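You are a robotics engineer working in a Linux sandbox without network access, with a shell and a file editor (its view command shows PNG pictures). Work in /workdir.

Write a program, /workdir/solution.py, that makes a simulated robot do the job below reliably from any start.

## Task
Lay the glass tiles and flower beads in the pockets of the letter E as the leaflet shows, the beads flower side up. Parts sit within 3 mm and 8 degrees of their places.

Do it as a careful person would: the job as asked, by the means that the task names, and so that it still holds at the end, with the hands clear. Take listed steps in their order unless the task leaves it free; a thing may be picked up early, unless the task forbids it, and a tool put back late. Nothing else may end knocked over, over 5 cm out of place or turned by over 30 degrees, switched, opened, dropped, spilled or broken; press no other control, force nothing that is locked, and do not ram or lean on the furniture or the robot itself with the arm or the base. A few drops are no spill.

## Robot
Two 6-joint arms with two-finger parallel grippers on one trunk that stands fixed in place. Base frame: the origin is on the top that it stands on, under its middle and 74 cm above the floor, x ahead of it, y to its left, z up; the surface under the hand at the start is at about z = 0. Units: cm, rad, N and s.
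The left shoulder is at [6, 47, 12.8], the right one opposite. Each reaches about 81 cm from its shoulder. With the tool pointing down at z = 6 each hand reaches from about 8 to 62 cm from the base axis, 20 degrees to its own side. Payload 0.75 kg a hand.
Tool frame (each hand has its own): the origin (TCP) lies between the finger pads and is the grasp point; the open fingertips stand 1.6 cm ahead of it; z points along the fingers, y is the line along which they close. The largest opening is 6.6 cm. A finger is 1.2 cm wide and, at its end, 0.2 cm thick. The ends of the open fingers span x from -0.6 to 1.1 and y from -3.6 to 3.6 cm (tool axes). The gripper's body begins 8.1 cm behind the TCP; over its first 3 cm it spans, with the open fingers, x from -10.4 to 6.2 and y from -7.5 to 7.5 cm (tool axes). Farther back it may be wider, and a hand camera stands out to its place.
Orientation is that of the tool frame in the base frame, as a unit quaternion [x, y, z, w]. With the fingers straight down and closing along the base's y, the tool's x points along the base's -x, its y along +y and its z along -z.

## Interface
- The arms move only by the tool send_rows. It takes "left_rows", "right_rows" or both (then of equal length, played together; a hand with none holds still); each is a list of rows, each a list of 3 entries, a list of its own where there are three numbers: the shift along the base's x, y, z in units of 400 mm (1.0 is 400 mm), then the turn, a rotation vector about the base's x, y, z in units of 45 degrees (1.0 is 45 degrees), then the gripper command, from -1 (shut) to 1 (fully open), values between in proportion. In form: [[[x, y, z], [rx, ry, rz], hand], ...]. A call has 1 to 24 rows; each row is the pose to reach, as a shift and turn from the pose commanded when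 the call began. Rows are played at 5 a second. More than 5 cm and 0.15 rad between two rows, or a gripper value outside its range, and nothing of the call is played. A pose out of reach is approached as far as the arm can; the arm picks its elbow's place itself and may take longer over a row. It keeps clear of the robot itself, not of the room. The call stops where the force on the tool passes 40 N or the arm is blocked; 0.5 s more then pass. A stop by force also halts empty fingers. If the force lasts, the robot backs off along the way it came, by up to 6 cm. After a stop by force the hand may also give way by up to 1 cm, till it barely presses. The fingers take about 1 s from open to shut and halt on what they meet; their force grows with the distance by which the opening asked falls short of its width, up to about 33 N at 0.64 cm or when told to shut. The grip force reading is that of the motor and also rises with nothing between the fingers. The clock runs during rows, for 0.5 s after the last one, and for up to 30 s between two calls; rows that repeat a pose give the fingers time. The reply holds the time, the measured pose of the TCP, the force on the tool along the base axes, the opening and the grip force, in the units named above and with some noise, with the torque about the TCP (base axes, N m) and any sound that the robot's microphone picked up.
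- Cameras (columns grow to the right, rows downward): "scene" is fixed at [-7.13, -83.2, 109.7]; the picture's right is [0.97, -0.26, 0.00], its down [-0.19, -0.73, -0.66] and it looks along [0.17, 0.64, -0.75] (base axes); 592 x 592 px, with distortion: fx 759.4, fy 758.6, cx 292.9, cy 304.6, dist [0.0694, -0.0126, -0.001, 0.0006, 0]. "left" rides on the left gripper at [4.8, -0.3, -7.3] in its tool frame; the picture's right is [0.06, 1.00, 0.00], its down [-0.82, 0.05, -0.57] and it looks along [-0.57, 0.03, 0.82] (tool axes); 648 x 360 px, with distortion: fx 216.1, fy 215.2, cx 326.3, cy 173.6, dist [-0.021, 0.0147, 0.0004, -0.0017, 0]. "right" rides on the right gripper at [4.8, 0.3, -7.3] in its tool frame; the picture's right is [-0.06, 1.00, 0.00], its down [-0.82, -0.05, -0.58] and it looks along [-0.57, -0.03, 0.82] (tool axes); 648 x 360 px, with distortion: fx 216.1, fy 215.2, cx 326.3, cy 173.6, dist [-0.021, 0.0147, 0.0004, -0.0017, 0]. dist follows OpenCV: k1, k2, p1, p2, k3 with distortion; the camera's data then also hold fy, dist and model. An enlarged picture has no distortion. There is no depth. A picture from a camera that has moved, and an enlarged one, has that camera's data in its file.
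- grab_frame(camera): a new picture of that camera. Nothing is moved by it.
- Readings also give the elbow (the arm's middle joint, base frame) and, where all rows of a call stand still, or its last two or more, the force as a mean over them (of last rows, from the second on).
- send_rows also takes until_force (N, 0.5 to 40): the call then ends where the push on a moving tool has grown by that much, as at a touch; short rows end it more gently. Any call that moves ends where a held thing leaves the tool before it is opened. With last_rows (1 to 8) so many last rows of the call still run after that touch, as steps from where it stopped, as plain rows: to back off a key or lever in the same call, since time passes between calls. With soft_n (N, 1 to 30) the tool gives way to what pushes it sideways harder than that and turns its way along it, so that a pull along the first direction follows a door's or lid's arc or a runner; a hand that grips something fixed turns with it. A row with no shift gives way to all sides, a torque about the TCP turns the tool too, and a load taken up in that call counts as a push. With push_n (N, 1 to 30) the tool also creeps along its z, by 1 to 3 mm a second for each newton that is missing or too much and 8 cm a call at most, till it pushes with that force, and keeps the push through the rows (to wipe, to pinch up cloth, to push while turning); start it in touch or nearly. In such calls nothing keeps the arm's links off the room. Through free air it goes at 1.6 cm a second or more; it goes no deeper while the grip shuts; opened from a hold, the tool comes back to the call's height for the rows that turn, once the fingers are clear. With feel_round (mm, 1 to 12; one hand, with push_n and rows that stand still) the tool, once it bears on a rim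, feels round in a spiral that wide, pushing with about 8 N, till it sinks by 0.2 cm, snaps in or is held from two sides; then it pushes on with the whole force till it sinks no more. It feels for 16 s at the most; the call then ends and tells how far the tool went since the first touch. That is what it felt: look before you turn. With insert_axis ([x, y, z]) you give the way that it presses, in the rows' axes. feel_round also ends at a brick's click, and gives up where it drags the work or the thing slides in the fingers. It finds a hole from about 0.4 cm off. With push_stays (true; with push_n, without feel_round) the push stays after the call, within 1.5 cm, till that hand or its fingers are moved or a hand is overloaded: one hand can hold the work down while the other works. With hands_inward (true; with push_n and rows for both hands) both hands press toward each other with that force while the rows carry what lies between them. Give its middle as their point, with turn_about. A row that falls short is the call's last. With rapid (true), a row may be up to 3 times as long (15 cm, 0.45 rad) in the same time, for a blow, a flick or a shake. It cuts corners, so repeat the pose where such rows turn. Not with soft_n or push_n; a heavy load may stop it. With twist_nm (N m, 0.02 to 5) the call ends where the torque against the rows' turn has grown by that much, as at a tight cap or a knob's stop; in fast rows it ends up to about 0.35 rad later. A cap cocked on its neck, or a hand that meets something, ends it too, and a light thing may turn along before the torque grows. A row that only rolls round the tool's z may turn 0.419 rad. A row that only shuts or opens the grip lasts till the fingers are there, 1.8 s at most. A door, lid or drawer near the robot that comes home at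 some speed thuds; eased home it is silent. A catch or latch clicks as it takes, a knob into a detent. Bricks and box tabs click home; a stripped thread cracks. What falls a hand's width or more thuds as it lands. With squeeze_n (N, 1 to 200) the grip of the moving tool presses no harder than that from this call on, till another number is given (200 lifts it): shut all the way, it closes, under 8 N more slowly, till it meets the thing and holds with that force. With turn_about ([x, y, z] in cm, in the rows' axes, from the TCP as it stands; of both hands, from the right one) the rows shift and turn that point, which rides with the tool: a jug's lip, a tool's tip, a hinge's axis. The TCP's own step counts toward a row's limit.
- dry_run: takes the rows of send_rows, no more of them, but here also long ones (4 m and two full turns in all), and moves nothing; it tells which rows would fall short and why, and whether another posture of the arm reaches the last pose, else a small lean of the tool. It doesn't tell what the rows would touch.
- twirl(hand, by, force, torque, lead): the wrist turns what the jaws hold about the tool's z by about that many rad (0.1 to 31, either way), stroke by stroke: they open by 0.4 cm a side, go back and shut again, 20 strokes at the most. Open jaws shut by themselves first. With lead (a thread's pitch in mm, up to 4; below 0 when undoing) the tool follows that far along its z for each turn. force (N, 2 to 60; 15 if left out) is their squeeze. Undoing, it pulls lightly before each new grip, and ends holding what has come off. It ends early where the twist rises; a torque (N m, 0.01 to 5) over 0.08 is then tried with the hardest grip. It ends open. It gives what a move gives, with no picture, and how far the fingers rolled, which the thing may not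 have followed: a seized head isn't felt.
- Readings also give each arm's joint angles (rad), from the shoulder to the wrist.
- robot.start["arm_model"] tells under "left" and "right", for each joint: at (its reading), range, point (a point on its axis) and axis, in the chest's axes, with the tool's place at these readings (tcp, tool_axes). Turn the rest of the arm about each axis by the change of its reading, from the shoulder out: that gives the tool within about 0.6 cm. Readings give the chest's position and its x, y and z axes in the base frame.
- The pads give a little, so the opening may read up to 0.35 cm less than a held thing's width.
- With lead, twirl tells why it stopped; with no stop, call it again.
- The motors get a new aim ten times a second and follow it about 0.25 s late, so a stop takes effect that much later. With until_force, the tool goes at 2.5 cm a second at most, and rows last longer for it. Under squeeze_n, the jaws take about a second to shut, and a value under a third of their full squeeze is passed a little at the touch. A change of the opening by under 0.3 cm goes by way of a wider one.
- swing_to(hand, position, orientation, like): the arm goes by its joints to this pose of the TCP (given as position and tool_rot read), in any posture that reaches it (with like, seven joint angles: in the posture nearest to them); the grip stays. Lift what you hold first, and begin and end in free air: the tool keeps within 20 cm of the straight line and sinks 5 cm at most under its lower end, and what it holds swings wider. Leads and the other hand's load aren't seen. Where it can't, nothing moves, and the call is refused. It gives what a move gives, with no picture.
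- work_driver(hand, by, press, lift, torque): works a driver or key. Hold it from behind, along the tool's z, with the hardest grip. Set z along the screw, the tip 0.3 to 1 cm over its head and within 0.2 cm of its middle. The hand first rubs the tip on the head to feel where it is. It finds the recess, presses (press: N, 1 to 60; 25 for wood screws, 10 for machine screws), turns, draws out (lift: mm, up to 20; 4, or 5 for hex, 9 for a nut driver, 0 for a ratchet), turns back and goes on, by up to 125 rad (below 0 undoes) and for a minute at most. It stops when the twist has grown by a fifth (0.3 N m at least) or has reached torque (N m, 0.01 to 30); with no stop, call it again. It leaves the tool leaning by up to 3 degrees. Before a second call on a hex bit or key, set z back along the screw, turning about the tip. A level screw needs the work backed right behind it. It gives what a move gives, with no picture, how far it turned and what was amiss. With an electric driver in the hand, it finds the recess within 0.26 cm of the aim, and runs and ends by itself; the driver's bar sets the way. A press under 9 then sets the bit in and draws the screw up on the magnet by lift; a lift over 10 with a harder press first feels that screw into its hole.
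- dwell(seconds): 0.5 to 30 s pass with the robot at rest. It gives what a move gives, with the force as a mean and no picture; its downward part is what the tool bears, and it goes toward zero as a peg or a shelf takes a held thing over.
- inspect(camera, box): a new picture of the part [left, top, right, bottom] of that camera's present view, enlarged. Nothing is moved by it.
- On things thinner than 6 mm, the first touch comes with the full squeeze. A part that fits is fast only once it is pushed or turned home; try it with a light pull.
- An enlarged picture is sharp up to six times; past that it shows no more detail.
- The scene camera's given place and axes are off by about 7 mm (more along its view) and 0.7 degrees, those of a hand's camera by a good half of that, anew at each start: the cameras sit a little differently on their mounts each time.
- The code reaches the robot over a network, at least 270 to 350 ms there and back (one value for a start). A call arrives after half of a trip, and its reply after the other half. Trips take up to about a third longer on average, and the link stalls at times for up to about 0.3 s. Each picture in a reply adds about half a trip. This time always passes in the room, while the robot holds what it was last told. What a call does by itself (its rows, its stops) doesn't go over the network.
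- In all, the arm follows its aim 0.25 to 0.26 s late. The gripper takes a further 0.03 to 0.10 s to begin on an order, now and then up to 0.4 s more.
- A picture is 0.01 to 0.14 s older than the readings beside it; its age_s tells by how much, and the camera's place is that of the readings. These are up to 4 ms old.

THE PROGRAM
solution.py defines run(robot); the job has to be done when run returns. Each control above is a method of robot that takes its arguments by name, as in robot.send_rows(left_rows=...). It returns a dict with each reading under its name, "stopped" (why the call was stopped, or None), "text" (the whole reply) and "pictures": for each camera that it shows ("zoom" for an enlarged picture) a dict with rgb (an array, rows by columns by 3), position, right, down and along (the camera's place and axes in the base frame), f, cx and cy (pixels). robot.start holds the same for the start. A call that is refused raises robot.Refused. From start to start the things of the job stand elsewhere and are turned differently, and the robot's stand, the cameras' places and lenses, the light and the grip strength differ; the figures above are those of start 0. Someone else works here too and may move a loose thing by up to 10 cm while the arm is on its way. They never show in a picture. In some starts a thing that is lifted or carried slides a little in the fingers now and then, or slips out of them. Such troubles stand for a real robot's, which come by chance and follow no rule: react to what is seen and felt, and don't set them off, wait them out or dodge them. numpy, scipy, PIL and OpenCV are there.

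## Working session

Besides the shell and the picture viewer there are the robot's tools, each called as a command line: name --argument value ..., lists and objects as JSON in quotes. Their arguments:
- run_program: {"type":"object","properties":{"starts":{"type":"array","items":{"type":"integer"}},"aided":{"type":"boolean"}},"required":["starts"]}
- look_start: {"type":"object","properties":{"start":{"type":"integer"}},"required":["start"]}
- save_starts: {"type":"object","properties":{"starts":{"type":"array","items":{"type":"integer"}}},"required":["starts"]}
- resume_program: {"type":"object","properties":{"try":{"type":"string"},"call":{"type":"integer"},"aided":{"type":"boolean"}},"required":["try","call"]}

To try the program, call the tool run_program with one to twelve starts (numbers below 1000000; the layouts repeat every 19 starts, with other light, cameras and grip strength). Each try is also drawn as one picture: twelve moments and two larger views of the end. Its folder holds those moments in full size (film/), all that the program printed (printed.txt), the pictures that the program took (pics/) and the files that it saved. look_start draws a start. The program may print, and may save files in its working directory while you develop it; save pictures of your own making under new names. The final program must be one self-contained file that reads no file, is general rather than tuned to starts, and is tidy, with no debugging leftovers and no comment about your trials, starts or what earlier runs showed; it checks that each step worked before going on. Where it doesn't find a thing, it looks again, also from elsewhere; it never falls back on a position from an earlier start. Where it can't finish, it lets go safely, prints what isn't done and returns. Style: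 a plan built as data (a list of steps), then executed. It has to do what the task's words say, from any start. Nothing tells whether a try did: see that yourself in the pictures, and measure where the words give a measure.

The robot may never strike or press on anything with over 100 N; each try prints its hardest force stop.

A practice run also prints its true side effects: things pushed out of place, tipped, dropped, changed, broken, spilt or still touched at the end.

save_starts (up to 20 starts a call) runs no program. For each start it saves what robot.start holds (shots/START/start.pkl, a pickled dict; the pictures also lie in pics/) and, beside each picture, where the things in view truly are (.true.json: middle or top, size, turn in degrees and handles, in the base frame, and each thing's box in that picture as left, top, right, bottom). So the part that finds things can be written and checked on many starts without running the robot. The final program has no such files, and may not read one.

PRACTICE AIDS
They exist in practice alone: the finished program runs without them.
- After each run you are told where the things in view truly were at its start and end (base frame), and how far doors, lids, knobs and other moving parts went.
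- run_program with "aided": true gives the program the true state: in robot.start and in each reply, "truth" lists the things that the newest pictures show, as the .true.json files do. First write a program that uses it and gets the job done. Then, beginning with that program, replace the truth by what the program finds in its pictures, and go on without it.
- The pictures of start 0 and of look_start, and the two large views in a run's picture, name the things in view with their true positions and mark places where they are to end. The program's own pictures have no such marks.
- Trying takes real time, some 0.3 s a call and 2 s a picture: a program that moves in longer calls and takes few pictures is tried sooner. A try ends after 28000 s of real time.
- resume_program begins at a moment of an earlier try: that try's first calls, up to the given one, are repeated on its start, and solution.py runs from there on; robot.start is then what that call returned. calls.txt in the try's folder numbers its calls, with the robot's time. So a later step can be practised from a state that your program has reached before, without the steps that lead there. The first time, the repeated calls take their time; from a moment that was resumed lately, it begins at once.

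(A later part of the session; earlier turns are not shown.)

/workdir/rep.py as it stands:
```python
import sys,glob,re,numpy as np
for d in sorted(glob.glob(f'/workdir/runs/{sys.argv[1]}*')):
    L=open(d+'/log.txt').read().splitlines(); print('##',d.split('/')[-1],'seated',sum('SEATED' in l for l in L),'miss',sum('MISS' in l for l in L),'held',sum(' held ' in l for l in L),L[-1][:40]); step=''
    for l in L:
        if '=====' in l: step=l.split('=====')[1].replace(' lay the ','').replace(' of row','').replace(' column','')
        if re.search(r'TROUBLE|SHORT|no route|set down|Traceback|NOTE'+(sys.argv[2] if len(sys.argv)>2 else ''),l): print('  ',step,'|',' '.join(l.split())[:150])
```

View /workdir/pics/v.png

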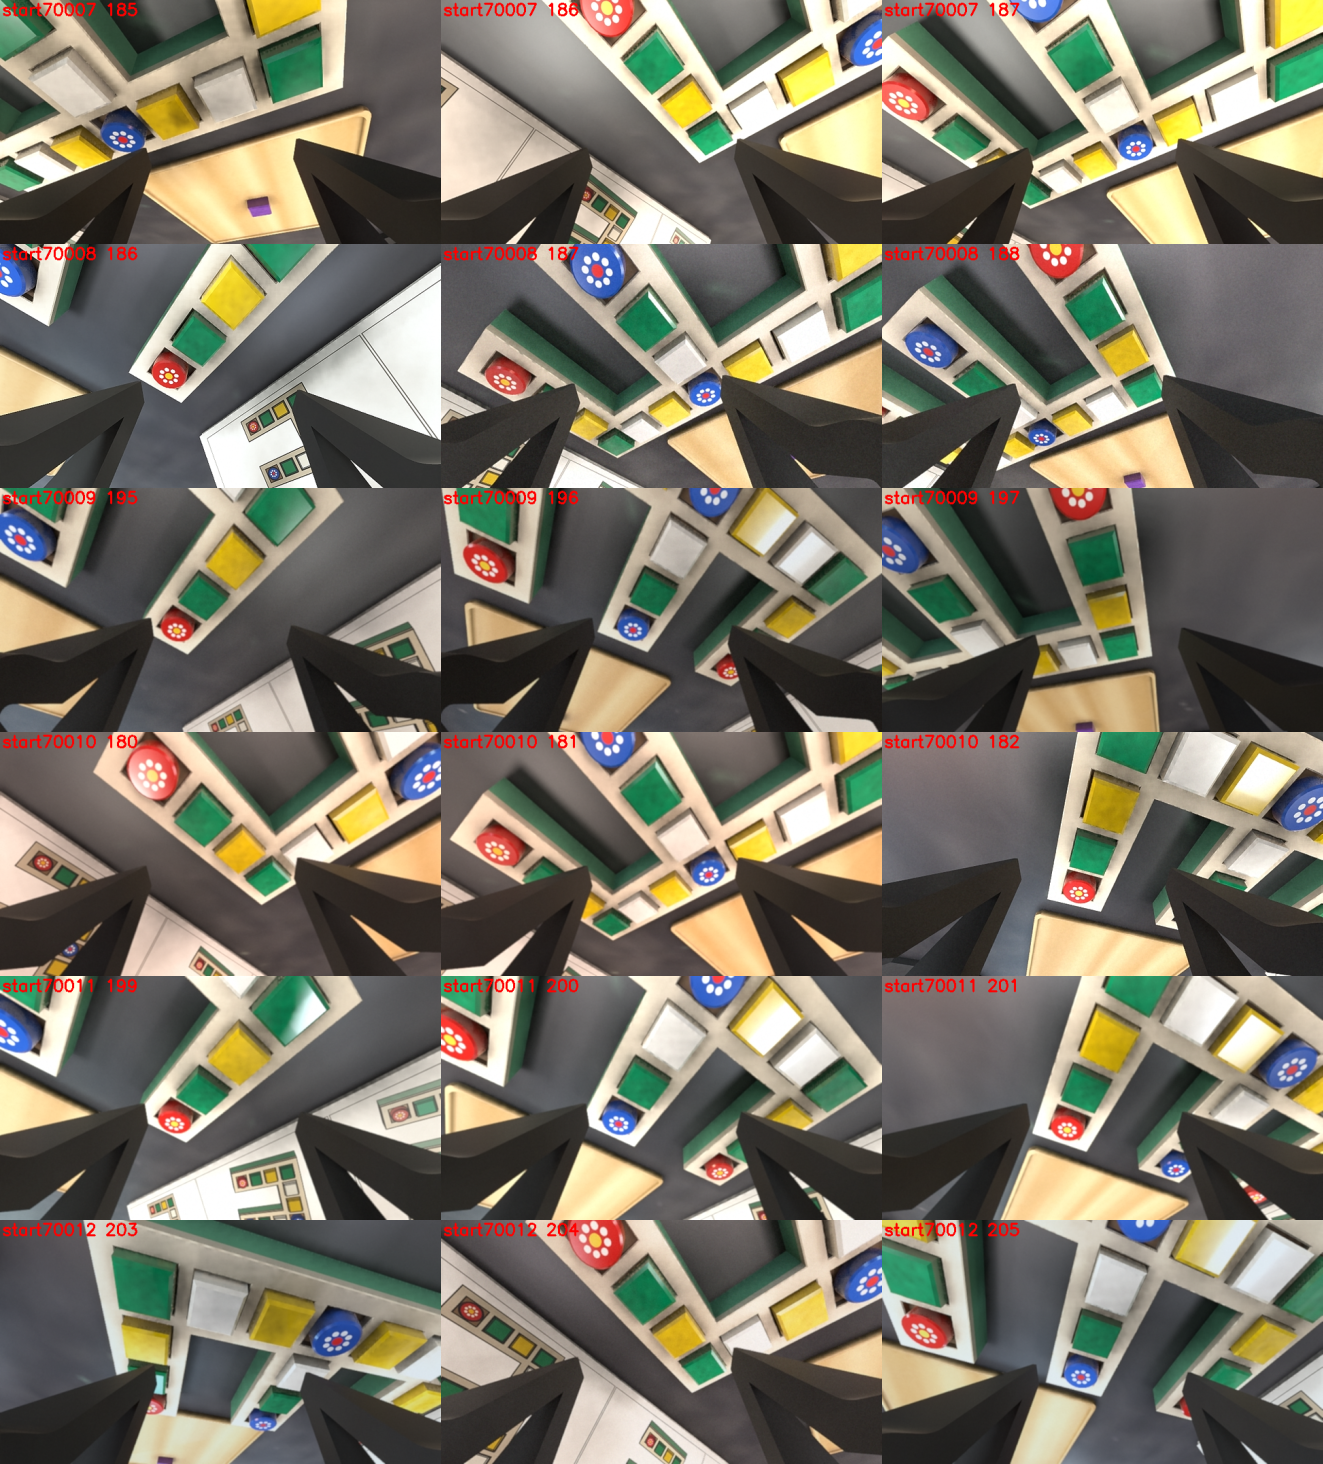

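run_program --starts '[70013,70014,70015,70016,70017,70018,70019,123457,234568,345679,456790,567901]'

```text
start 70013: the program ran to its end; ended at 700 s after 566 calls; force stops 0; side effects: none; picture: runs/030_start70013/film.png
truly, at the start (base frame, cm): pocketed ee letter middle [30.8, -1.6, 1.3], turned 90.0 degrees; glass tile middle [11.5, -1.2, 0.6], turned -36.0 degrees; glass tile middle [10.3, 5.3, 0.6], turned 129.0 degrees; glass tile middle [9.9, 17.6, 0.6], turned 38.0 degrees; flower bead middle [24.3, 31.7, 0.6], turned -79.0 degrees; glass tile middle [12.8, 35.8, 0.6], turned 148.0 degrees; glass tile middle [9.0, 27.1, 0.6], turned 144.0 degrees; flower bead middle [39.9, 19.6, 0.6], turned -88.0 degrees; glass tile middle [24.5, 36.2, 0.6], turned -118.0 degrees; glass tile middle [13.9, -7.7, 0.6], turned -29.0 degrees; flower bead middle [37.2, -23.0, 0.6], turned 15.0 degrees; glass tile middle [26.7, 15.5, 1.0], turned -168.0 degrees; glass tile middle [36.5, -34.0, 0.6], turned 39.0 degrees; glass tile middle [21.4, -19.4, 1.0], turned 28.0 degrees; glass tile middle [38.4, 12.0, 0.6], turned 72.0 degrees; glass tile middle [3.3, -25.0, 0.6], turned 143.0 degrees
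truly, at the end (base frame, cm): pocketed ee letter middle [31.2, -1.7, 1.3], turned 89.0 degrees; glass tile middle [40.2, -0.3, 2.7], turned 89.0 degrees; glass tile middle [40.1, -3.4, 2.7], turned 89.0 degrees; glass tile middle [22.2, -0.1, 2.7], turned -1.0 degrees; flower bead middle [40.3, 2.7, 2.7], turned -91.0 degrees; glass tile middle [37.1, -6.2, 2.7], turned -91.0 degrees; glass tile middle [22.2, -3.0, 2.7], turned 179.0 degrees; flower bead middle [31.2, 2.9, 2.7], turned -135.0 degrees; glass tile middle [31.2, -3.2, 2.7], turned 179.0 degrees; glass tile middle [40.1, -6.4, 2.7], turned -1.0 degrees; flower bead middle [31.1, -6.2, 2.7], turned -92.0 degrees; glass tile middle [34.1, -6.2, 2.7], turned 179.0 degrees; glass tile middle [25.2, -6.1, 2.7], turned -1.0 degrees; glass tile middle [22.2, -6.0, 2.7], turned 89.0 degrees; glass tile middle [28.2, -6.1, 2.7], turned -1.0 degrees; glass tile middle [31.2, -0.3, 2.7], turned 89.0 degrees

start 70014: the program ran to its end; ended at 655 s after 536 calls; force stops 0; side effects: none; picture: runs/030_start70014/film.png
truly, at the start (base frame, cm): pocketed ee letter middle [38.2, 11.2, 1.3], turned -90.0 degrees; glass tile middle [51.1, 31.4, 0.6], turned -147.0 degrees; glass tile middle [35.4, 49.2, 0.6], turned 130.0 degrees; glass tile middle [39.3, -4.5, 1.0], turned 64.0 degrees; flower bead middle [26.4, 27.4, 1.0], turned 66.0 degrees; glass tile middle [18.6, 40.2, 0.6], turned 106.0 degrees; glass tile middle [42.7, 36.5, 1.0], turned -5.0 degrees; flower bead middle [18.6, 29.9, 0.6], turned -31.0 degrees; glass tile middle [52.0, 1.1, 0.6], turned 113.0 degrees; glass tile middle [17.7, -6.1, 0.6], turned -151.0 degrees; flower bead middle [12.4, -9.9, 0.6],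 turned -7.0 degrees; glass tile middle [12.3, 12.5, 0.6], turned -21.0 degrees; glass tile middle [28.1, -5.3, 1.0], turned 60.0 degrees; glass tile middle [25.5, -25.3, 0.6], turned 22.0 degrees; glass tile middle [33.7, -3.1, 1.0], turned -83.0 degrees; glass tile middle [35.1, -23.5, 0.6], turned -56.0 degrees
truly, at the end (base frame, cm): pocketed ee letter middle [38.4, 11.2, 1.3], turned -89.0 degrees; glass tile middle [47.4, 15.8, 2.7], turned -179.0 degrees; glass tile middle [41.4, 15.7, 2.7], turned 91.0 degrees; glass tile middle [47.5, 9.8, 2.7], turned 90.0 degrees; flower bead middle [47.4, 6.9, 2.7], turned 1.0 degrees; glass tile middle [32.4, 15.6, 2.7], turned 90.0 degrees; glass tile middle [35.3, 15.7, 2.7], turned -89.0 degrees; flower bead middle [38.3, 15.7, 2.7], turned 46.0 degrees; glass tile middle [44.4, 15.8, 2.7], turned -179.0 degrees; glass tile middle [29.4, 15.5, 2.7], turned -180.0 degrees; flower bead middle [38.4, 6.8, 2.7], turned 1.0 degrees; glass tile middle [47.4, 12.9, 2.7], turned 1.0 degrees; glass tile middle [38.4, 12.7, 2.7], turned 1.0 degrees; glass tile middle [38.4, 9.7, 2.7], turned -90.0 degrees; glass tile middle [29.5, 12.5, 2.7], turned -89.0 degrees; glass tile middle [29.4, 9.6, 2.7], turned 0.0 degrees

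start 70015: the program ran to its end; ended at 825 s after 610 calls; force stops 0; side effects: none; picture: runs/030_start70015/film.png
truly, at the start (base frame, cm): pocketed ee letter middle [34.9, 6.2, 1.3], turned 92.0 degrees; glass tile middle [49.9, 27.9, 0.6], turned -94.0 degrees; glass tile middle [7.4, 11.8, 0.6], turned 34.0 degrees; glass tile middle [5.3, 30.1, 0.6], turned -34.0 degrees; flower bead middle [40.0, 40.0, 0.6], turned 62.0 degrees; glass tile middle [11.7, 19.4, 0.6], turned -35.0 degrees; glass tile middle [18.7, 10.9, 0.6], turned 106.0 degrees; flower bead middle [41.6, 24.4, 0.6], turned 133.0 degrees; glass tile middle [43.0, -7.3, 0.6], turned -26.0 degrees; glass tile middle [6.0, -14.5, 0.6], turned -180.0 degrees; flower bead middle [9.1, -25.4, 0.6], turned -110.0 degrees; glass tile middle [41.3, -25.3, 0.6], turned 72.0 degrees; glass tile middle [32.6, -34.5, 0.6], turned 47.0 degrees; glass tile middle [43.9, -12.6, 0.6], turned -72.0 degrees; glass tile middle [17.6, 2.8, 0.6], turned 50.0 degrees; glass tile middle [35.8, -23.3, 1.0], turned -179.0 degrees
truly, at the end (base frame, cm): pocketed ee letter middle [36.5, 3.7, 1.3], turned 93.0 degrees; glass tile middle [45.8, -0.4, 2.7], turned 3.0 degrees; glass tile middle [39.8, -0.6, 2.7], turned 3.0 degrees; glass tile middle [36.4, 5.3, 2.7], turned 3.0 degrees; flower bead middle [27.3, 7.8, 2.7], turned 3.0 degrees; glass tile middle [36.6, 2.2, 2.7], turned -87.0 degrees; glass tile middle [27.6, 1.8, 2.7], turned 93.0 degrees; flower bead middle [36.2, 8.3, 2.7], turned 48.0 degrees; glass tile middle [42.8, -0.5, 2.7], turned -87.0 degrees; glass tile middle [45.4, 5.7, 2.7], turned -177.0 degrees; flower bead middle [36.8, -0.8, 2.7], turned -177.0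 degrees; glass tile middle [33.8, -0.9, 2.7], turned 93.0 degrees; glass tile middle [30.8, -1.1, 2.7], turned 3.0 degrees; glass tile middle [27.5, 4.7, 2.7], turned -87.0 degrees; glass tile middle [45.6, 2.7, 2.7], turned 3.0 degrees; glass tile middle [27.8, -1.2, 2.7], turned -87.0 degrees

start 70016: the program ran to its end; ended at 807 s after 616 calls; force stops 0; side effects: none; picture: runs/030_start70016/film.png
truly, at the start (base frame, cm): pocketed ee letter middle [30.4, -3.8, 1.3], turned -86.0 degrees; glass tile middle [30.0, 19.0, 1.0], turned -179.0 degrees; glass tile middle [43.5, 15.8, 0.6], turned -171.0 degrees; glass tile middle [42.7, 21.0, 0.6], turned 161.0 degrees; glass tile middle [8.0, 6.5, 0.6], turned 102.0 degrees; glass tile middle [49.6, 25.5, 0.6], turned 119.0 degrees; flower bead middle [18.5, 29.9, 0.6], turned -85.0 degrees; glass tile middle [43.4, 6.6, 0.6], turned 129.0 degrees; glass tile middle [46.3, -28.0, 0.6], turned 85.0 degrees; flower bead middle [12.2, -21.6, 0.6], turned 153.0 degrees; glass tile middle [13.2, 3.6, 0.6], turned 52.0 degrees; glass tile middle [45.5, -20.5, 0.6], turned 158.0 degrees; glass tile middle [25.7, 8.5, 1.0], turned 2.0 degrees; glass tile middle [14.6, -7.1, 0.6], turned 78.0 degrees; glass tile middle [20.4, -19.4, 1.0], turned -169.0 degrees; flower bead middle [34.0, -27.2, 1.0], turned -152.0 degrees
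truly, at the end (base frame, cm): pocketed ee letter middle [31.5, -3.7, 1.3], turned -86.0 degrees; glass tile middle [40.1, 1.4, 2.7], turned -176.0 degrees; glass tile middle [34.1, 0.9, 2.7], turned -176.0 degrees; glass tile middle [22.1, 0.2, 2.7], turned -175.0 degrees; flower bead middle [22.8, -8.8, 2.7], turned 49.0 degrees; glass tile middle [37.1, 1.2, 2.7], turned 94.0 degrees; glass tile middle [40.3, -1.6, 2.7], turned 94.0 degrees; flower bead middle [31.0, 0.8, 2.7], turned -41.0 degrees; glass tile middle [25.2, 0.4, 2.7], turned -86.0 degrees; glass tile middle [40.5, -4.6, 2.7], turned 94.0 degrees; flower bead middle [31.7, -8.3, 2.7], turned -176.0 degrees; glass tile middle [28.2, 0.5, 2.7], turned 94.0 degrees; glass tile middle [31.3, -2.3, 2.7], turned 93.0 degrees; glass tile middle [22.6, -5.8, 2.7], turned 4.0 degrees; glass tile middle [22.3, -2.9, 2.7], turned 94.0 degrees; glass tile middle [31.5, -5.2, 2.7], turned -177.0 degrees

start 70017: the program ran to its end; ended at 152 s after 89 calls; force stops 0; side effects: none; picture: runs/030_start70017/film.png
truly, at the start (base frame, cm): pocketed ee letter middle [40.6, 0.4, 1.3], turned -81.0 degrees; glass tile middle [23.3, -1.8, 0.6], turned -124.0 degrees; glass tile middle [9.3, 8.6, 0.6], turned 140.0 degrees; glass tile middle [50.1, -14.5, 0.6], turned 130.0 degrees; flower bead middle [17.7, -1.6, 0.6], turned 78.0 degrees; glass tile middle [30.3, 36.0, 0.6], turned 47.0 degrees; glass tile middle [19.6, 21.7, 0.6], turned -19.0 degrees; flower bead middle [47.5, 27.1, 0.6], turned 114.0 degrees; glass tile middle [15.9, 31.3, 0.6], turned -146.0 degrees; glass tile middle [43.6, -36.7, 0.6], turned 75.0 degrees; flower bead middle [32.0, -12.9, 1.0], turned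 147.0 degrees; glass tile middle [46.5, -19.6, 0.6], turned 1.0 degrees; glass tile middle [36.9, -13.4, 1.0], turned -9.0 degrees; glass tile middle [18.6, -17.6, 0.6], turned 115.0 degrees; glass tile middle [16.0, -30.4, 0.6], turned -77.0 degrees; glass tile middle [11.0, -26.2, 0.6], turned -42.0 degrees
truly, at the end (base frame, cm): pocketed ee letter middle [40.6, 0.4, 1.3], turned -81.0 degrees; glass tile middle [23.3, -1.8, 0.6], turned -124.0 degrees; glass tile middle [9.3, 8.6, 0.6], turned 140.0 degrees; glass tile middle [50.1, -14.5, 0.6], turned 130.0 degrees; flower bead middle [17.7, -1.6, 0.6], turned 78.0 degrees; glass tile middle [30.3, 36.0, 0.6], turned 47.0 degrees; glass tile middle [19.6, 21.7, 0.6], turned -19.0 degrees; flower bead middle [47.5, 27.1, 0.6], turned 114.0 degrees; glass tile middle [15.9, 31.3, 0.6], turned -146.0 degrees; glass tile middle [43.6, -36.7, 0.6], turned 75.0 degrees; flower bead middle [32.0, -12.9, 1.0], turned 147.0 degrees; glass tile middle [46.5, -19.6, 0.6], turned 1.0 degrees; glass tile middle [36.9, -13.4, 1.0], turned -9.0 degrees; glass tile middle [18.6, -17.6, 0.6], turned 115.0 degrees; glass tile middle [16.0, -30.4, 0.6], turned -77.0 degrees; glass tile middle [11.0, -26.2, 0.6], turned -42.0 degrees
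Could not calibrate the right hand: the letter had been moved.
Not done: the green tile of row 1, column 1 does not sit in its pocket.
Not done: the green tile of row 1, column 3 does not sit in its pocket.
Not done: the green tile of row 4, column 3 does not sit in its pocket.
Not done: the green tile of row 7, column 1 does not sit in its pocket.
Not done: the green tile of row 7, column 3 does not sit in its pocket.
Not done: the yellow tile of row 1, column 2 does not sit in its pocket.
Not done: the yellow tile of row 3, column 1 does not sit in its pocket.
Not done: the yellow tile of row 5, column 1 does not sit in its pocket.
Not done: the yellow tile of row 7, column 2 does not sit in its pocket.
Not done: the blue bead of row 4, column 1 does not sit in its pocket.
Not done: the blue bead of row 4, column 4 does not sit in its pocket.
Not done: the red bead of row 1, column 4 does not sit in its pocket.
Not done: the red bead of row 7, column 4 does not sit in its pocket.
Not done: the white tile of row 2, column 1 does not sit in its pocket.
Not done: the white tile of row 4, column 2 does not sit in its pocket.
Not done: the white tile of row 6, column 1 does not sit in its pocket.

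start 70018: the program ran to its end; ended at 692 s after 554 calls; force stops 0; side effects: none; picture: runs/030_start70018/film.png
truly, at the start (base frame, cm): pocketed ee letter middle [37.6, 8.7, 1.3], turned 91.0 degrees; glass tile middle [32.4, 46.9, 0.6], turned 52.0 degrees; glass tile middle [50.2, 29.2, 0.6], turned 23.0 degrees; glass tile middle [12.7, 34.9, 0.6], turned -74.0 degrees; flower bead middle [7.4, 25.9, 0.6], turned -66.0 degrees; glass tile middle [12.5, 15.7, 0.6], turned 109.0 degrees; flower bead middle [48.3, 38.1, 0.6], turned 93.0 degrees; glass tile middle [49.0, 19.9, 0.6], turned -161.0 degrees; glass tile middle [9.8, -11.2, 0.6], turned 103.0 degrees; flower bead middle [22.3, -24.3, 0.6], turned -74.0 degrees; glass tile middle [13.2, 5.2, 0.6], turned -30.0 degrees; glass tile middle [8.1, -0.5, 0.6], turned -65.0 degrees; glass tile middle [32.9, -10.0, 1.0], turned 115.0 degrees; glass tile middle [21.7, 8.7, 0.6], turned 129.0 degrees; glass tile middle [54.2, -10.3, 0.6], turned 85.0 degrees; flower bead middle [31.0, -25.9, 0.6], turned 20.0 degrees
truly, at the end (base frame, cm): pocketed ee letter middle [38.2, 8.7, 1.3], turned 91.0 degrees; glass tile middle [47.1, 10.3, 2.7], turned 91.0 degrees; glass tile middle [47.1, 7.4, 2.7], turned 91.0 degrees; glass tile middle [38.1, 10.1, 2.7], turned 1.0 degrees; flower bead middle [47.1, 13.4, 2.7], turned -89.0 degrees; glass tile middle [44.2, 4.3, 2.7], turned -179.0 degrees; glass tile middle [41.3, 4.2, 2.7], turned 91.0 degrees; flower bead middle [38.2, 4.2, 2.7], turned -179.0 degrees; glass tile middle [38.2, 7.2, 2.7], turned -179.0 degrees; glass tile middle [47.2, 4.4, 2.7], turned 91.0 degrees; flower bead middle [38.1, 13.2, 2.7], turned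 -89.0 degrees; glass tile middle [29.2, 7.1, 2.7], turned -89.0 degrees; glass tile middle [32.2, 4.2, 2.7], turned -89.0 degrees; glass tile middle [29.2, 4.0, 2.7], turned -179.0 degrees; glass tile middle [35.3, 4.2, 2.7], turned 91.0 degrees; glass tile middle [29.1, 10.0, 2.7], turned 91.0 degrees

start 70019: the program ran to its end; ended at 660 s after 524 calls; force stops 0; side effects: none; picture: runs/030_start70019/film.png
truly, at the start (base frame, cm): pocketed ee letter middle [30.7, -1.6, 1.3], turned -93.0 degrees; glass tile middle [15.7, 8.4, 0.6], turned 178.0 degrees; glass tile middle [23.8, 37.2, 0.6], turned 87.0 degrees; glass tile middle [39.7, 16.0, 0.6], turned 177.0 degrees; flower bead middle [23.8, 15.0, 1.0], turned 142.0 degrees; glass tile middle [33.1, 36.2, 0.6], turned -65.0 degrees; glass tile middle [19.3, 26.9, 1.0], turned 122.0 degrees; flower bead middle [38.3, 23.9, 0.6], turned 169.0 degrees; glass tile middle [32.5, 16.7, 1.0], turned -47.0 degrees; glass tile middle [30.5, -15.7, 1.0], turned -20.0 degrees; glass tile middle [32.7, -37.1, 0.6], turned 66.0 degrees; glass tile middle [11.1, -30.2, 0.6], turned 146.0 degrees; glass tile middle [15.2, 0.4, 0.6], turned -57.0 degrees; glass tile middle [42.1, -30.6, 0.6], turned -96.0 degrees; glass tile middle [4.9, -13.3, 0.6], turned 143.0 degrees; flower bead middle [23.6, -14.3, 1.0], turned -24.0 degrees
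truly, at the end (base frame, cm): pocketed ee letter middle [31.0, -1.4, 1.3], turned -93.0 degrees; glass tile middle [21.9, -2.4, 2.7], turned 177.0 degrees; glass tile middle [34.2, 3.0, 2.7], turned -3.0 degrees; glass tile middle [40.2, 2.6, 2.7], turned 177.0 degrees; flower bead middle [21.7, -5.3, 2.7], turned 132.0 degrees; glass tile middle [31.1, 0.0, 2.7], turned -93.0 degrees; glass tile middle [40.1, -0.4, 2.7], turned 86.0 degrees; flower bead middle [31.2, 3.1, 2.7], turned 177.0 degrees; glass tile middle [37.3, 2.7, 2.7], turned -3.0 degrees; glass tile middle [39.9, -3.4, 2.7], turned -3.0 degrees; flower bead middle [30.7, -5.9, 2.7], turned -139.0 degrees; glass tile middle [22.1, 0.6, 2.7], turned 177.0 degrees; glass tile middle [25.3, 3.4, 2.7], turned 86.0 degrees; glass tile middle [22.3, 3.7, 2.7], turned -93.0 degrees; glass tile middle [28.3, 3.2, 2.7], turned -3.0 degrees; glass tile middle [30.9, -2.9, 2.7], turned 177.0 degrees

start 123457: the program ran to its end; ended at 686 s after 559 calls; force stops 0; side effects: none; picture: runs/030_start123457/film.png
truly, at the start (base frame, cm): pocketed ee letter middle [30.0, -10.0, 1.3], turned -90.0 degrees; glass tile middle [25.3, 17.4, 1.0], turned 90.0 degrees; glass tile middle [42.9, -0.1, 0.6], turned 164.0 degrees; glass tile middle [11.7, 20.4, 0.6], turned -136.0 degrees; flower bead middle [11.2, -2.3, 0.6], turned -160.0 degrees; glass tile middle [11.4, -8.5, 0.6], turned -179.0 degrees; glass tile middle [44.1, 24.5, 0.6], turned -37.0 degrees; flower bead middle [32.0, 3.0, 1.0], turned -141.0 degrees; glass tile middle [43.0, 5.5, 0.6], turned 52.0 degrees; glass tile middle [13.2, -15.9, 0.6], turned -173.0 degrees; flower bead middle [34.5, -26.2, 1.0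], turned -171.0 degrees; glass tile middle [27.6, -43.9, 0.6], turned 162.0 degrees; glass tile middle [44.3, -17.8, 0.6], turned -100.0 degrees; glass tile middle [13.3, -27.0, 0.6], turned 36.0 degrees; glass tile middle [8.2, -35.9, 0.6], turned 150.0 degrees; glass tile middle [24.8, -19.2, 0.6], turned 2.0 degrees
truly, at the end (base frame, cm): pocketed ee letter middle [30.6, -9.9, 1.3], turned -89.0 degrees; glass tile middle [21.5, -5.4, 2.7], turned 91.0 degrees; glass tile middle [39.6, -8.2, 2.7], turned -179.0 degrees; glass tile middle [21.7, -11.4, 2.7], turned -179.0 degrees; flower bead middle [21.7, -14.5, 2.7], turned -134.0 degrees; glass tile middle [36.6, -5.2, 2.7], turned 91.0 degrees; glass tile middle [33.5, -5.4, 2.7], turned -89.0 degrees; flower bead middle [30.7, -14.4, 2.7], turned -90.0 degrees; glass tile middle [24.5, -5.5, 2.7], turned -179.0 degrees; glass tile middle [39.6, -11.3, 2.7], turned -179.0 degrees; flower bead middle [30.4, -5.4, 2.7], turned 136.0 degrees; glass tile middle [21.5, -8.5, 2.7], turned -89.0 degrees; glass tile middle [30.5, -8.3, 2.7], turned -89.0 degrees; glass tile middle [30.6, -11.3, 2.7], turned 91.0 degrees; glass tile middle [27.5, -5.3, 2.7], turned 91.0 degrees; glass tile middle [39.5, -5.3, 2.7], turned 1.0 degrees

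start 234568: the program ran to its end; ended at 725 s after 599 calls; force stops 0; side effects: none; picture: runs/030_start234568/film.png
truly, at the start (base frame, cm): pocketed ee letter middle [25.0, 10.0, 1.3], turned -90.0 degrees; glass tile middle [18.8, 44.7, 0.6], turned 9.0 degrees; glass tile middle [37.3, 46.1, 0.6], turned 2.0 degrees; glass tile middle [23.9, 43.2, 0.6], turned 54.0 degrees; flower bead middle [10.5, 11.3, 0.6], turned -84.0 degrees; glass tile middle [3.0, 14.4, 0.6], turned 138.0 degrees; glass tile middle [41.2, 23.4, 0.6], turned -163.0 degrees; flower bead middle [29.5, 28.4, 1.0], turned 68.0 degrees; glass tile middle [40.7, -1.5, 0.6], turned -65.0 degrees; glass tile middle [26.7, -10.3, 1.0], turned -168.0 degrees; flower bead middle [6.0, -8.0, 0.6], turned 107.0 degrees; glass tile middle [22.3, -8.5, 1.0], turned -178.0 degrees; glass tile middle [36.0, -6.5, 0.6], turned -24.0 degrees; glass tile middle [19.6, 24.4, 1.0], turned -136.0 degrees; glass tile middle [40.5, 14.7, 0.6], turned 169.0 degrees; glass tile middle [41.6, -17.5, 0.6], turned -149.0 degrees
truly, at the end (base frame, cm): pocketed ee letter middle [24.8, 10.0, 1.3], turned -90.0 degrees; glass tile middle [15.8, 14.5, 2.7], turned -90.0 degrees; glass tile middle [33.7, 11.6, 2.7], turned -90.0 degrees; glass tile middle [33.7, 14.5, 2.7], turned 90.0 degrees; flower bead middle [15.8, 5.5, 2.7], turned -90.0 degrees; glass tile middle [18.7, 14.5, 2.7], turned -180.0 degrees; glass tile middle [27.7, 14.6, 2.7], turned -90.0 degrees; flower bead middle [24.8, 5.4, 2.7], turned 0.0 degrees; glass tile middle [24.8, 11.4, 2.7], turned -90.0 degrees; glass tile middle [24.8, 8.4, 2.7], turned -180.0 degrees; flower bead middle [24.8, 14.5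, 2.7], turned -180.0 degrees; glass tile middle [21.9, 14.4, 2.7], turned -180.0 degrees; glass tile middle [30.8, 14.6, 2.7], turned 0.0 degrees; glass tile middle [33.8, 8.4, 2.7], turned -180.0 degrees; glass tile middle [15.9, 11.5, 2.7], turned -179.0 degrees; glass tile middle [15.8, 8.4, 2.7], turned -90.0 degrees

start 345679: the program ran to its end; ended at 680 s after 533 calls; force stops 0; side effects: none; picture: runs/030_start345679/film.png
truly, at the start (base frame, cm): pocketed ee letter middle [35.7, 0.7, 1.3], turned -87.0 degrees; glass tile middle [11.0, 5.2, 0.6], turned 80.0 degrees; glass tile middle [16.0, 27.9, 0.6], turned 100.0 degrees; glass tile middle [27.8, 19.0, 1.0], turned 73.0 degrees; flower bead middle [30.8, 14.1, 1.0], turned 144.0 degrees; glass tile middle [44.4, 20.2, 0.6], turned -23.0 degrees; glass tile middle [13.7, 15.7, 0.6], turned 84.0 degrees; flower bead middle [36.0, 34.6, 0.6], turned 7.0 degrees; glass tile middle [46.1, 34.0, 0.6], turned -145.0 degrees; glass tile middle [40.9, -18.8, 1.0], turned 174.0 degrees; flower bead middle [21.1, -7.2, 0.6], turned 165.0 degrees; glass tile middle [25.0, -32.9, 0.6], turned 52.0 degrees; glass tile middle [10.8, -14.6, 0.6], turned 65.0 degrees; glass tile middle [28.3, -16.2, 1.0], turned 133.0 degrees; glass tile middle [50.9, -17.6, 0.6], turned -1.0 degrees; glass tile middle [19.8, -19.8, 0.6], turned 77.0 degrees
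truly, at the end (base frame, cm): pocketed ee letter middle [35.7, 0.8, 1.3], turned -86.0 degrees; glass tile middle [26.4, 4.6, 2.7], turned 94.0 degrees; glass tile middle [38.4, 5.5, 2.7], turned 95.0 degrees; glass tile middle [44.3, 6.0, 2.7], turned 4.0 degrees; flower bead middle [27.1, -4.4, 2.7], turned 94.0 degrees; glass tile middle [41.4, 5.8, 2.7], turned 4.0 degrees; glass tile middle [44.5, 3.0, 2.7], turned 94.0 degrees; flower bead middle [35.3, 5.3, 2.7], turned 49.0 degrees; glass tile middle [29.4, 4.8, 2.7], turned 5.0 degrees; glass tile middle [44.8, 0.0, 2.7], turned -85.0 degrees; flower bead middle [36.0, -3.8, 2.7], turned -176.0 degrees; glass tile middle [26.6, 1.6, 2.7], turned 94.0 degrees; glass tile middle [35.6, 2.3, 2.7], turned 94.0 degrees; glass tile middle [35.9, -0.8, 2.7], turned -176.0 degrees; glass tile middle [32.3, 5.0, 2.7], turned 95.0 degrees; glass tile middle [26.8, -1.4, 2.7], turned 94.0 degrees

start 456790: the program ran to its end; ended at 691 s after 530 calls; force stops 0; side effects: none; picture: runs/030_start456790/film.png
truly, at the start (base frame, cm): pocketed ee letter middle [30.0, 0.0, 1.3], turned -90.0 degrees; glass tile middle [2.6, 17.1, 0.6], turned 73.0 degrees; glass tile middle [9.0, 26.3, 0.6], turned 136.0 degrees; glass tile middle [20.8, 27.1, 1.0], turned 138.0 degrees; flower bead middle [12.6, -8.0, 0.6], turned -169.0 degrees; glass tile middle [18.1, 35.5, 0.6], turned -62.0 degrees; glass tile middle [13.0, 34.0, 0.6], turned 145.0 degrees; flower bead middle [24.6, 34.8, 0.6], turned 154.0 degrees; glass tile middle [43.4, 17.2, 0.6], turned 19.0 degrees; glass tile middle [13.1, 17.1, 0.6], turned -165.0 degrees; flower bead middle [33.8, -24.0, 1.0], turned 48.0 degrees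; glass tile middle [32.2, -34.0, 0.6], turned 59.0 degrees; glass tile middle [44.5, -15.5, 0.6], turned 0.0 degrees; glass tile middle [12.6, -0.4, 0.6], turned 26.0 degrees; glass tile middle [18.4, -32.2, 0.6], turned 4.0 degrees; glass tile middle [27.1, -33.7, 0.6], turned -125.0 degrees
truly, at the end (base frame, cm): pocketed ee letter middle [31.1, -0.1, 1.3], turned -90.0 degrees; glass tile middle [22.0, -1.6, 2.7], turned 90.0 degrees; glass tile middle [34.1, 4.3, 2.7], turned 90.0 degrees; glass tile middle [40.0, 4.4, 2.7], turned 90.0 degrees; flower bead middle [40.0, -4.7, 2.7], turned 180.0 degrees; glass tile middle [25.1, 4.3, 2.7], turned 0.0 degrees; glass tile middle [28.1, 4.4, 2.7], turned 90.0 degrees; flower bead middle [31.0, 4.3, 2.7], turned 178.0 degrees; glass tile middle [37.0, 4.4, 2.7], turned 90.0 degrees; glass tile middle [31.1, -1.6, 2.7], turned 180.0 degrees; flower bead middle [31.1, -4.7, 2.7], turned 90.0 degrees; glass tile middle [40.0, 1.4, 2.7], turned 89.0 degrees; glass tile middle [31.1, 1.3, 2.7], turned -1.0 degrees; glass tile middle [22.0, 4.4, 2.7], turned 0.0 degrees; glass tile middle [22.1, 1.4, 2.7], turned 0.0 degrees; glass tile middle [40.0, -1.7, 2.7], turned 180.0 degrees

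start 567901: the program ran to its end; ended at 712 s after 566 calls; force stops 0; side effects: none; picture: runs/030_start567901/film.png
truly, at the start (base frame, cm): pocketed ee letter middle [34.0, 11.2, 1.3], turned 96.0 degrees; glass tile middle [25.5, 24.6, 1.0], turned -178.0 degrees; glass tile middle [47.4, 24.7, 0.6], turned -11.0 degrees; glass tile middle [28.1, 37.4, 1.0], turned -13.0 degrees; flower bead middle [37.0, 24.4, 1.0], turned 137.0 degrees; glass tile middle [40.0, 46.2, 0.6], turned -179.0 degrees; glass tile middle [47.1, 41.4, 0.6], turned -3.0 degrees; flower bead middle [34.2, 35.2, 1.0], turned -150.0 degrees; glass tile middle [31.1, 48.3, 0.6], turned -101.0 degrees; glass tile middle [34.6, -21.4, 0.6], turned -68.0 degrees; flower bead middle [45.8, -18.8, 0.6], turned 93.0 degrees; glass tile middle [46.6, 0.4, 0.6], turned -44.0 degrees; glass tile middle [32.6, 0.8, 0.6], turned -87.0 degrees; glass tile middle [57.1, -12.9, 0.6], turned -108.0 degrees; glass tile middle [17.3, 13.9, 0.6], turned 143.0 degrees; glass tile middle [40.3, -13.4, 1.0], turned 167.0 degrees
truly, at the end (base frame, cm): pocketed ee letter middle [38.7, 12.2, 1.3], turned 97.0 degrees; glass tile middle [38.4, 13.8, 2.7], turned -172.0 degrees; glass tile middle [47.8, 11.9, 2.7], turned 8.0 degrees; glass tile middle [47.3, 14.9, 2.7], turned -83.0 degrees; flower bead middle [46.9, 17.9, 2.7], turned 97.0 degrees; glass tile middle [33.3, 7.0, 2.7], turned -172.0 degrees; glass tile middle [36.2, 7.4, 2.7], turned 8.0 degrees; flower bead middle [38.1, 16.7, 2.7], turned 142.0 degrees; glass tile middle [38.8, 10.8, 2.7], turned -172.0 degrees; glass tile middle [30.3, 6.5, 2.7], turned -82.0 degrees; flower bead middle [39.2, 7.7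, 2.7], turned 52.0 degrees; glass tile middle [30.0, 9.6, 2.7], turned -82.0 degrees; glass tile middle [45.2, 8.6, 2.7], turned 8.0 degrees; glass tile middle [48.1, 9.0, 2.7], turned -83.0 degrees; glass tile middle [42.2, 8.1, 2.7], turned 97.0 degrees; glass tile middle [29.5, 12.5, 2.7], turned -173.0 degrees
```

```bash
cd /workdir && python3 rep.py 030 | grep -v "no route\|NOTE search\|unconfirmed" | cut -c1-200; grep -v "dry\|step" runs/030_start70017/log.txt | cut -c1-190 | head -90
```

```text
## 030_start123457 seated 35 miss 76 held 23  686.1 p196 cpu 53.22
   green tile 7, 3 | 211.9 p58 TROUBLE the part is not where it was
   yellow tile 5, 1 | 333.0 p94 pick right yellow [ 7.64 -35.94 -0.02] [11.75 1.4 0.73 -0.35 -0.56] 5.14 3.70 NOTE offset
## 030_start234568 seated 34 miss 86 held 20  724.7 p210 cpu 56.26
## 030_start345679 seated 36 miss 83 held 18  679.3 p186 cpu 49.74
## 030_start456790 seated 33 miss 74 held 17  690.7 p179 cpu 50.46
## 030_start567901 seated 32 miss 78 held 17  711.9 p196 cpu 55.24
    calibrate the right hand | 40.4 p8 TROUBLE the letter had been moved
   green tile 7, 1 | 223.4 p57 set down [10. 12. 0.] [59.18 1.5 0.88 0.24 0.37] 0.00
   yellow tile 1, 2 | 322.4 p82 NOTE second descent
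## 030_start70013 seated 34 miss 80 held 19  699.6 p189 cpu 54.69
   white tile 6, 1 | 601.4 p171 pick left white [12.36 35.8 0.19] [12.88 -1.05 0.97 0. -0.66] 0.00 4.50 NOTE askew
   white tile 6, 1 | 608.1 p174 set down [10. 12. 0.] [35.15 -1.47 0.99 -1.66 -0.58] -0.07
## 030_start70014 seated 35 miss 83 held 19  655.1 p189 cpu 48.14
   white tile 2, 1 | 534.9 p154 NOTE second descent
## 030_start70015 seated 35 miss 85 held 20  825.2 p207 cpu 63.15
   green tile 7, 3 | 275.8 p64 TROUBLE the part is not in the fingers
   green tile 7, 3 | 299.6 p67 NOTE examine green [ 5.8 -15. 2.5] 0.76 [ 6.01 -14.85 0.53] [1.2 0.67] True
   green tile 7, 3 | 324.3 p71 set down [10. 6. 0.] [41.16 -1.47 0.73 -0.03 0.37] 0.00
## 030_start70016 seated 36 miss 89 held 17  807.0 p211 cpu 59.92
## 030_start70017 seated 0 miss 0 held 0  151.7 p28 cpu 35.95
    calibrate the right hand | 47.8 p8 TROUBLE the letter had been moved
    calibrate the right hand | 67.8 p12 TROUBLE the letter had been moved
    calibrate the right hand | 87.1 p16 TROUBLE the letter had been moved
    calibrate the right hand | 106.6 p20 TROUBLE the letter had been moved
    calibrate the right hand | 126.5 p24 TROUBLE the letter had been moved
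    calibrate the right hand | 146.3 p28 TROUBLE the letter had been moved
## 030_start70018 seated 35 miss 92 held 17  692.0 p196 cpu 52.73
   blue bead 4, 1 | 376.7 p112 TROUBLE the part is not where it was
## 030_start70019 seated 35 miss 78 held 17  659.5 p184 cpu 51.43
   0.0 p-1 ===== find the letter and the leaflet
   7.0 p1 find letter 536 0.89 [406.37   4.24  25.     0.     0.   -81.41]
   7.0 p1 leaflet 204 0.99 [575.06   6.81   0.     0.     0.     0.76]
   7.0 p1 ===== calibrate the left hand
  13.2 p1    went left [56.67 -0.93 11.   -0.01  0.26] 15 [ 4.82 -3.28  8.23]
  13.2 p2   fingers 0.90 [-4.98 -1.72 -1.06  0.01  0.05  0.09]
  13.2 p2   letter 360 0.98 [3.68 1.65 0.3  0.56 0.88 1.19]
  16.9 p2    went left [57.98 -0.93  9.    0.8   0.26] 6 [-3.05 -3.41 -8.36]
  16.9 p3   fingers 0.99 [-5.01 -1.68 -0.94  0.01  0.05  0.16]
  16.9 p3   letter 350 0.99 [0.33 3.35 1.75 0.91 0.23 0.15]
  21.8 p3    went left [59.34 -0.93  7.   -0.8   0.26] 12 [ 2.14  1.01 -8.77]
  21.8 p4   fingers 0.99 [-5.   -1.75 -1.01  0.04  0.03  0.1 ]
  21.8 p4   letter 296 1.00 [-1.72 -8.36 -0.08  0.77  1.44  0.11]
  21.8 p4 calibrate 1 [40.25 -0.01 -1.43] [  0.    -1.14  -2.37  26.59   1.15 -38.89] 1.06
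  21.8 p4 ===== calibrate the right hand
  27.4 p4    went left [25.  0. 24.  0.  0.] 16 [ -3.21   3.98 -12.9 ]
  32.1 p4    went right [56.67  0.94 11.    0.01  0.26] 15 [ 6.49 -2.66  3.33]
  32.1 p5   fingers 0.36 [ 0.62 -7.14 -1.42 -0.   -0.04  0.03]
  32.1 p5   letter 384 0.97 [ 9.17 -9.99 14.74 -3.84  1.83  1.83]
  35.5 p5    went right [56.92  0.94  9.   -0.8   0.26] 6 [-2.68  4.01 -7.36]
  35.5 p6   fingers 0.66 [  6.04  -0.88 -13.92   0.05  -0.05  -0.2 ]
  35.5 p6   letter 343 1.00 [-1.94 -9.8  12.26 -4.46  1.6  -0.21]
  40.4 p6    went right [57.89  0.95  7.    0.8   0.26] 12 [-0.56  2.15 -6.07]
  40.4 p7   fingers 0.70 [  6.25   0.94 -14.68  -0.16   0.01   0.42]
  40.4 p7   letter 128 0.37 [ 4.02 13.51 10.44 -1.18  6.17 -1.25]
  47.8 p7    went right [51.39  0.94 20.    0.01  0.26] 6 [-0.98 -3.59  1.23]
  47.8 p8 find letter 439 0.93 [387.74  -1.17  25.     0.     0.   -79.26]
  47.8 p8 TROUBLE the letter had been moved 
  51.5 p8    went right [55.73  0.96 11.    0.01  0.26] 3 [ 1.   -0.4  -8.46]
  51.5 p9   fingers 0.97 [  6.85   0.26 -16.54  -0.14   0.04   0.18]
  51.5 p9   letter 413 0.98 [ 9.99  3.34 14.46 -3.83  2.08 -0.89]
  55.3 p9    went right [56.89  0.95  9.   -0.8   0.26] 6 [-2.98  2.96 -5.77]
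  55.3 p10   fingers 0.65 [  5.93  -1.03 -13.57   0.08  -0.04  -0.25]
  55.3 p10   letter 341 1.00 [-1.33 -9.01 12.57 -4.49  1.67 -0.29]
  60.1 p10    went right [57.89  0.95  7.    0.8   0.26] 12 [ 1.99 -0.04 -7.17]
  60.1 p11   fingers 0.55 [ 1.32 -5.35 -2.15  0.03 -0.   -0.06]
  60.1 p11   letter 118 0.40 [ 4.83 36.64 10.35 -1.03  5.87 -1.49]
  67.8 p11    went right [51.38  0.94 20.    0.01  0.26] 6 [-4.02 -2.94  4.52]
  67.8 p12 find letter 442 0.94 [387.11  -1.06  25.     0.     0.   -79.27]
  67.8 p12 TROUBLE the letter had been moved 
  71.3 p12    went right [55.7   0.96 11.    0.01  0.26] 3 [ 2.82  1.92 -6.87]
  71.3 p13   fingers 0.34 [-0.48 -8.36  1.05 -0.02 -0.02  0.08]
  71.3 p13   letter 432 0.99 [ 9.48  3.75 15.79 -3.96  2.12 -0.96]
  74.8 p13    went right [57.05  0.95  9.   -0.8   0.26] 6 [-1.41 -0.22 -9.96]
  74.8 p14   fingers 0.42 [ -2.01 -10.22   4.87  -0.01  -0.01   0.06]
  74.8 p14   letter 331 1.00 [ -0.01 -10.25  12.44  -4.49   1.72  -0.05]
  79.6 p14    went right [57.81  0.95  7.    0.8   0.26] 12 [ 1.42  0.75 -6.87]
  79.6 p15   fingers 0.51 [ 1.2  -5.42 -1.98  0.01  0.01  0.02]
  79.6 p15   letter 132 0.37 [ 3.3  13.53 10.01 -0.86  6.28 -1.64]
  87.1 p15    went right [51.31  0.94 20.    0.01  0.26] 6 [-3.8  -2.41  3.32]
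  87.1 p16 find letter 440 0.93 [387.87  -1.43  25.     0.     0.   -79.2 ]
  87.1 p16 TROUBLE the letter had been moved 
  90.7 p16    went right [55.71  0.95 11.    0.01  0.26] 3 [ 0.58 -1.04 -8.36]
  90.7 p17   fingers 0.98 [  6.85   0.26 -16.55  -0.14   0.05   0.16]
  90.7 p17   letter 413 0.99 [10.1   3.02 14.32 -3.96  1.88 -0.99]
  94.3 p17    went right [56.84  0.94  9.   -0.8   0.26] 6 [-0.79  1.67 -7.46]
  94.3 p18   fingers 0.44 [-1.25 -7.85  4.4   0.01 -0.02 -0.06]
  94.3 p18   letter 342 1.00 [-2.1  -8.89 11.94 -4.47  1.62 -0.17]
  99.0 p18    went right [57.87  0.95  7.    0.8   0.26] 12 [ 2.16  0.95 -6.87]
  99.0 p19   fingers 0.44 [-5.34  9.98 13.71  0.01 -0.01 -0.06]
  99.0 p19   letter 118 0.39 [ 4.62 37.13  9.78 -1.96  5.88 -1.02]
 106.6 p19    went right [51.37  0.94 20.    0.01  0.26] 6 [-1.81 -4.97  3.82]
 106.6 p20 find letter 440 0.94 [387.2   -0.32  25.     0.     0.   -79.24]
 106.6 p20 TROUBLE the letter had been moved 
 110.2 p20    went right [55.77  0.96 11.    0.01  0.26] 3 [-1.46  2.35 -7.77]
 110.2 p21   fingers 0.95 [  6.85   0.26 -16.54  -0.15   0.02   0.16]
 110.2 p21   letter 416 0.99 [10.69  3.51 14.79 -3.88  2.05 -0.85]
 113.9 p21    went right [56.91  0.95  9.   -0.8   0.26] 6 [ 0.12  0.36 -8.86]
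 113.9 p22   fingers 0.44 [-2.14 -8.74  6.72  0.01 -0.01 -0.07]
 113.9 p22   letter 330 1.00 [-1.28 -9.07 11.86 -4.46  1.75 -0.32]
 118.8 p22    went right [57.86  0.95  7.    0.8   0.26] 12 [-0.34  1.09 -7.97]
 118.8 p23   fingers 0.68 [  6.07   1.06 -14.1   -0.14   0.01   0.46]
 118.8 p23   letter 132 0.46 [ 8.56 43.98 16.84 -3.49  2.57  0.54]
 126.5 p23    went right [51.36  0.94 20.    0.01  0.26] 6 [-0.86 -2.62  4.62]
 126.5 p24 find letter 444 0.93 [387.94  -0.87  25.     0.     0.   -79.3 ]
 126.5 p24 TROUBLE the letter had been moved 
 130.2 p24    went right [55.76  0.96 11.    0.01  0.26] 3 [-0.08 -0.46 -9.37]
 130.2 p25   fingers 0.96 [  6.85   0.25 -16.55  -0.15   0.04   0.16]
 130.2 p25   letter 404 0.97 [10.26  3.25 14.48 -3.83  1.98 -0.82]
 133.7 p25    went right [56.89  0.94  9.   -0.8   0.26] 6 [-0.08  0.65 -6.46]
 133.7 p26   fingers 0.42 [-2.03 -8.53  6.18 -0.01 -0.02  0.06]
 133.7 p26   letter 329 1.00 [-1.61 -9.03 11.94 -4.52  1.69 -0.25]
 138.4 p26    went right [57.88  0.95  7.    0.8   0.26] 12 [ 0.53  1.71 -7.17]
 138.4 p27   fingers 0.53 [ 1.53 -5.06 -2.8  -0.01 -0.    0.02]
 138.4 p27   letter 130 0.39 [ 3.59 12.96 10.31 -1.    6.34 -1.58]
 146.3 p27    went right [51.37  0.94 20.    0.01  0.26] 6 [-3.12 -5.48  1.32]
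 146.3 p28 find letter 437 0.93 [387.44  -0.76  25.     0.     0.   -79.15]
 146.3 p28 TROUBLE the letter had been moved 
 146.3 p28 ===== empty the hands
 146.3 p28 ===== draw the left hand back
```

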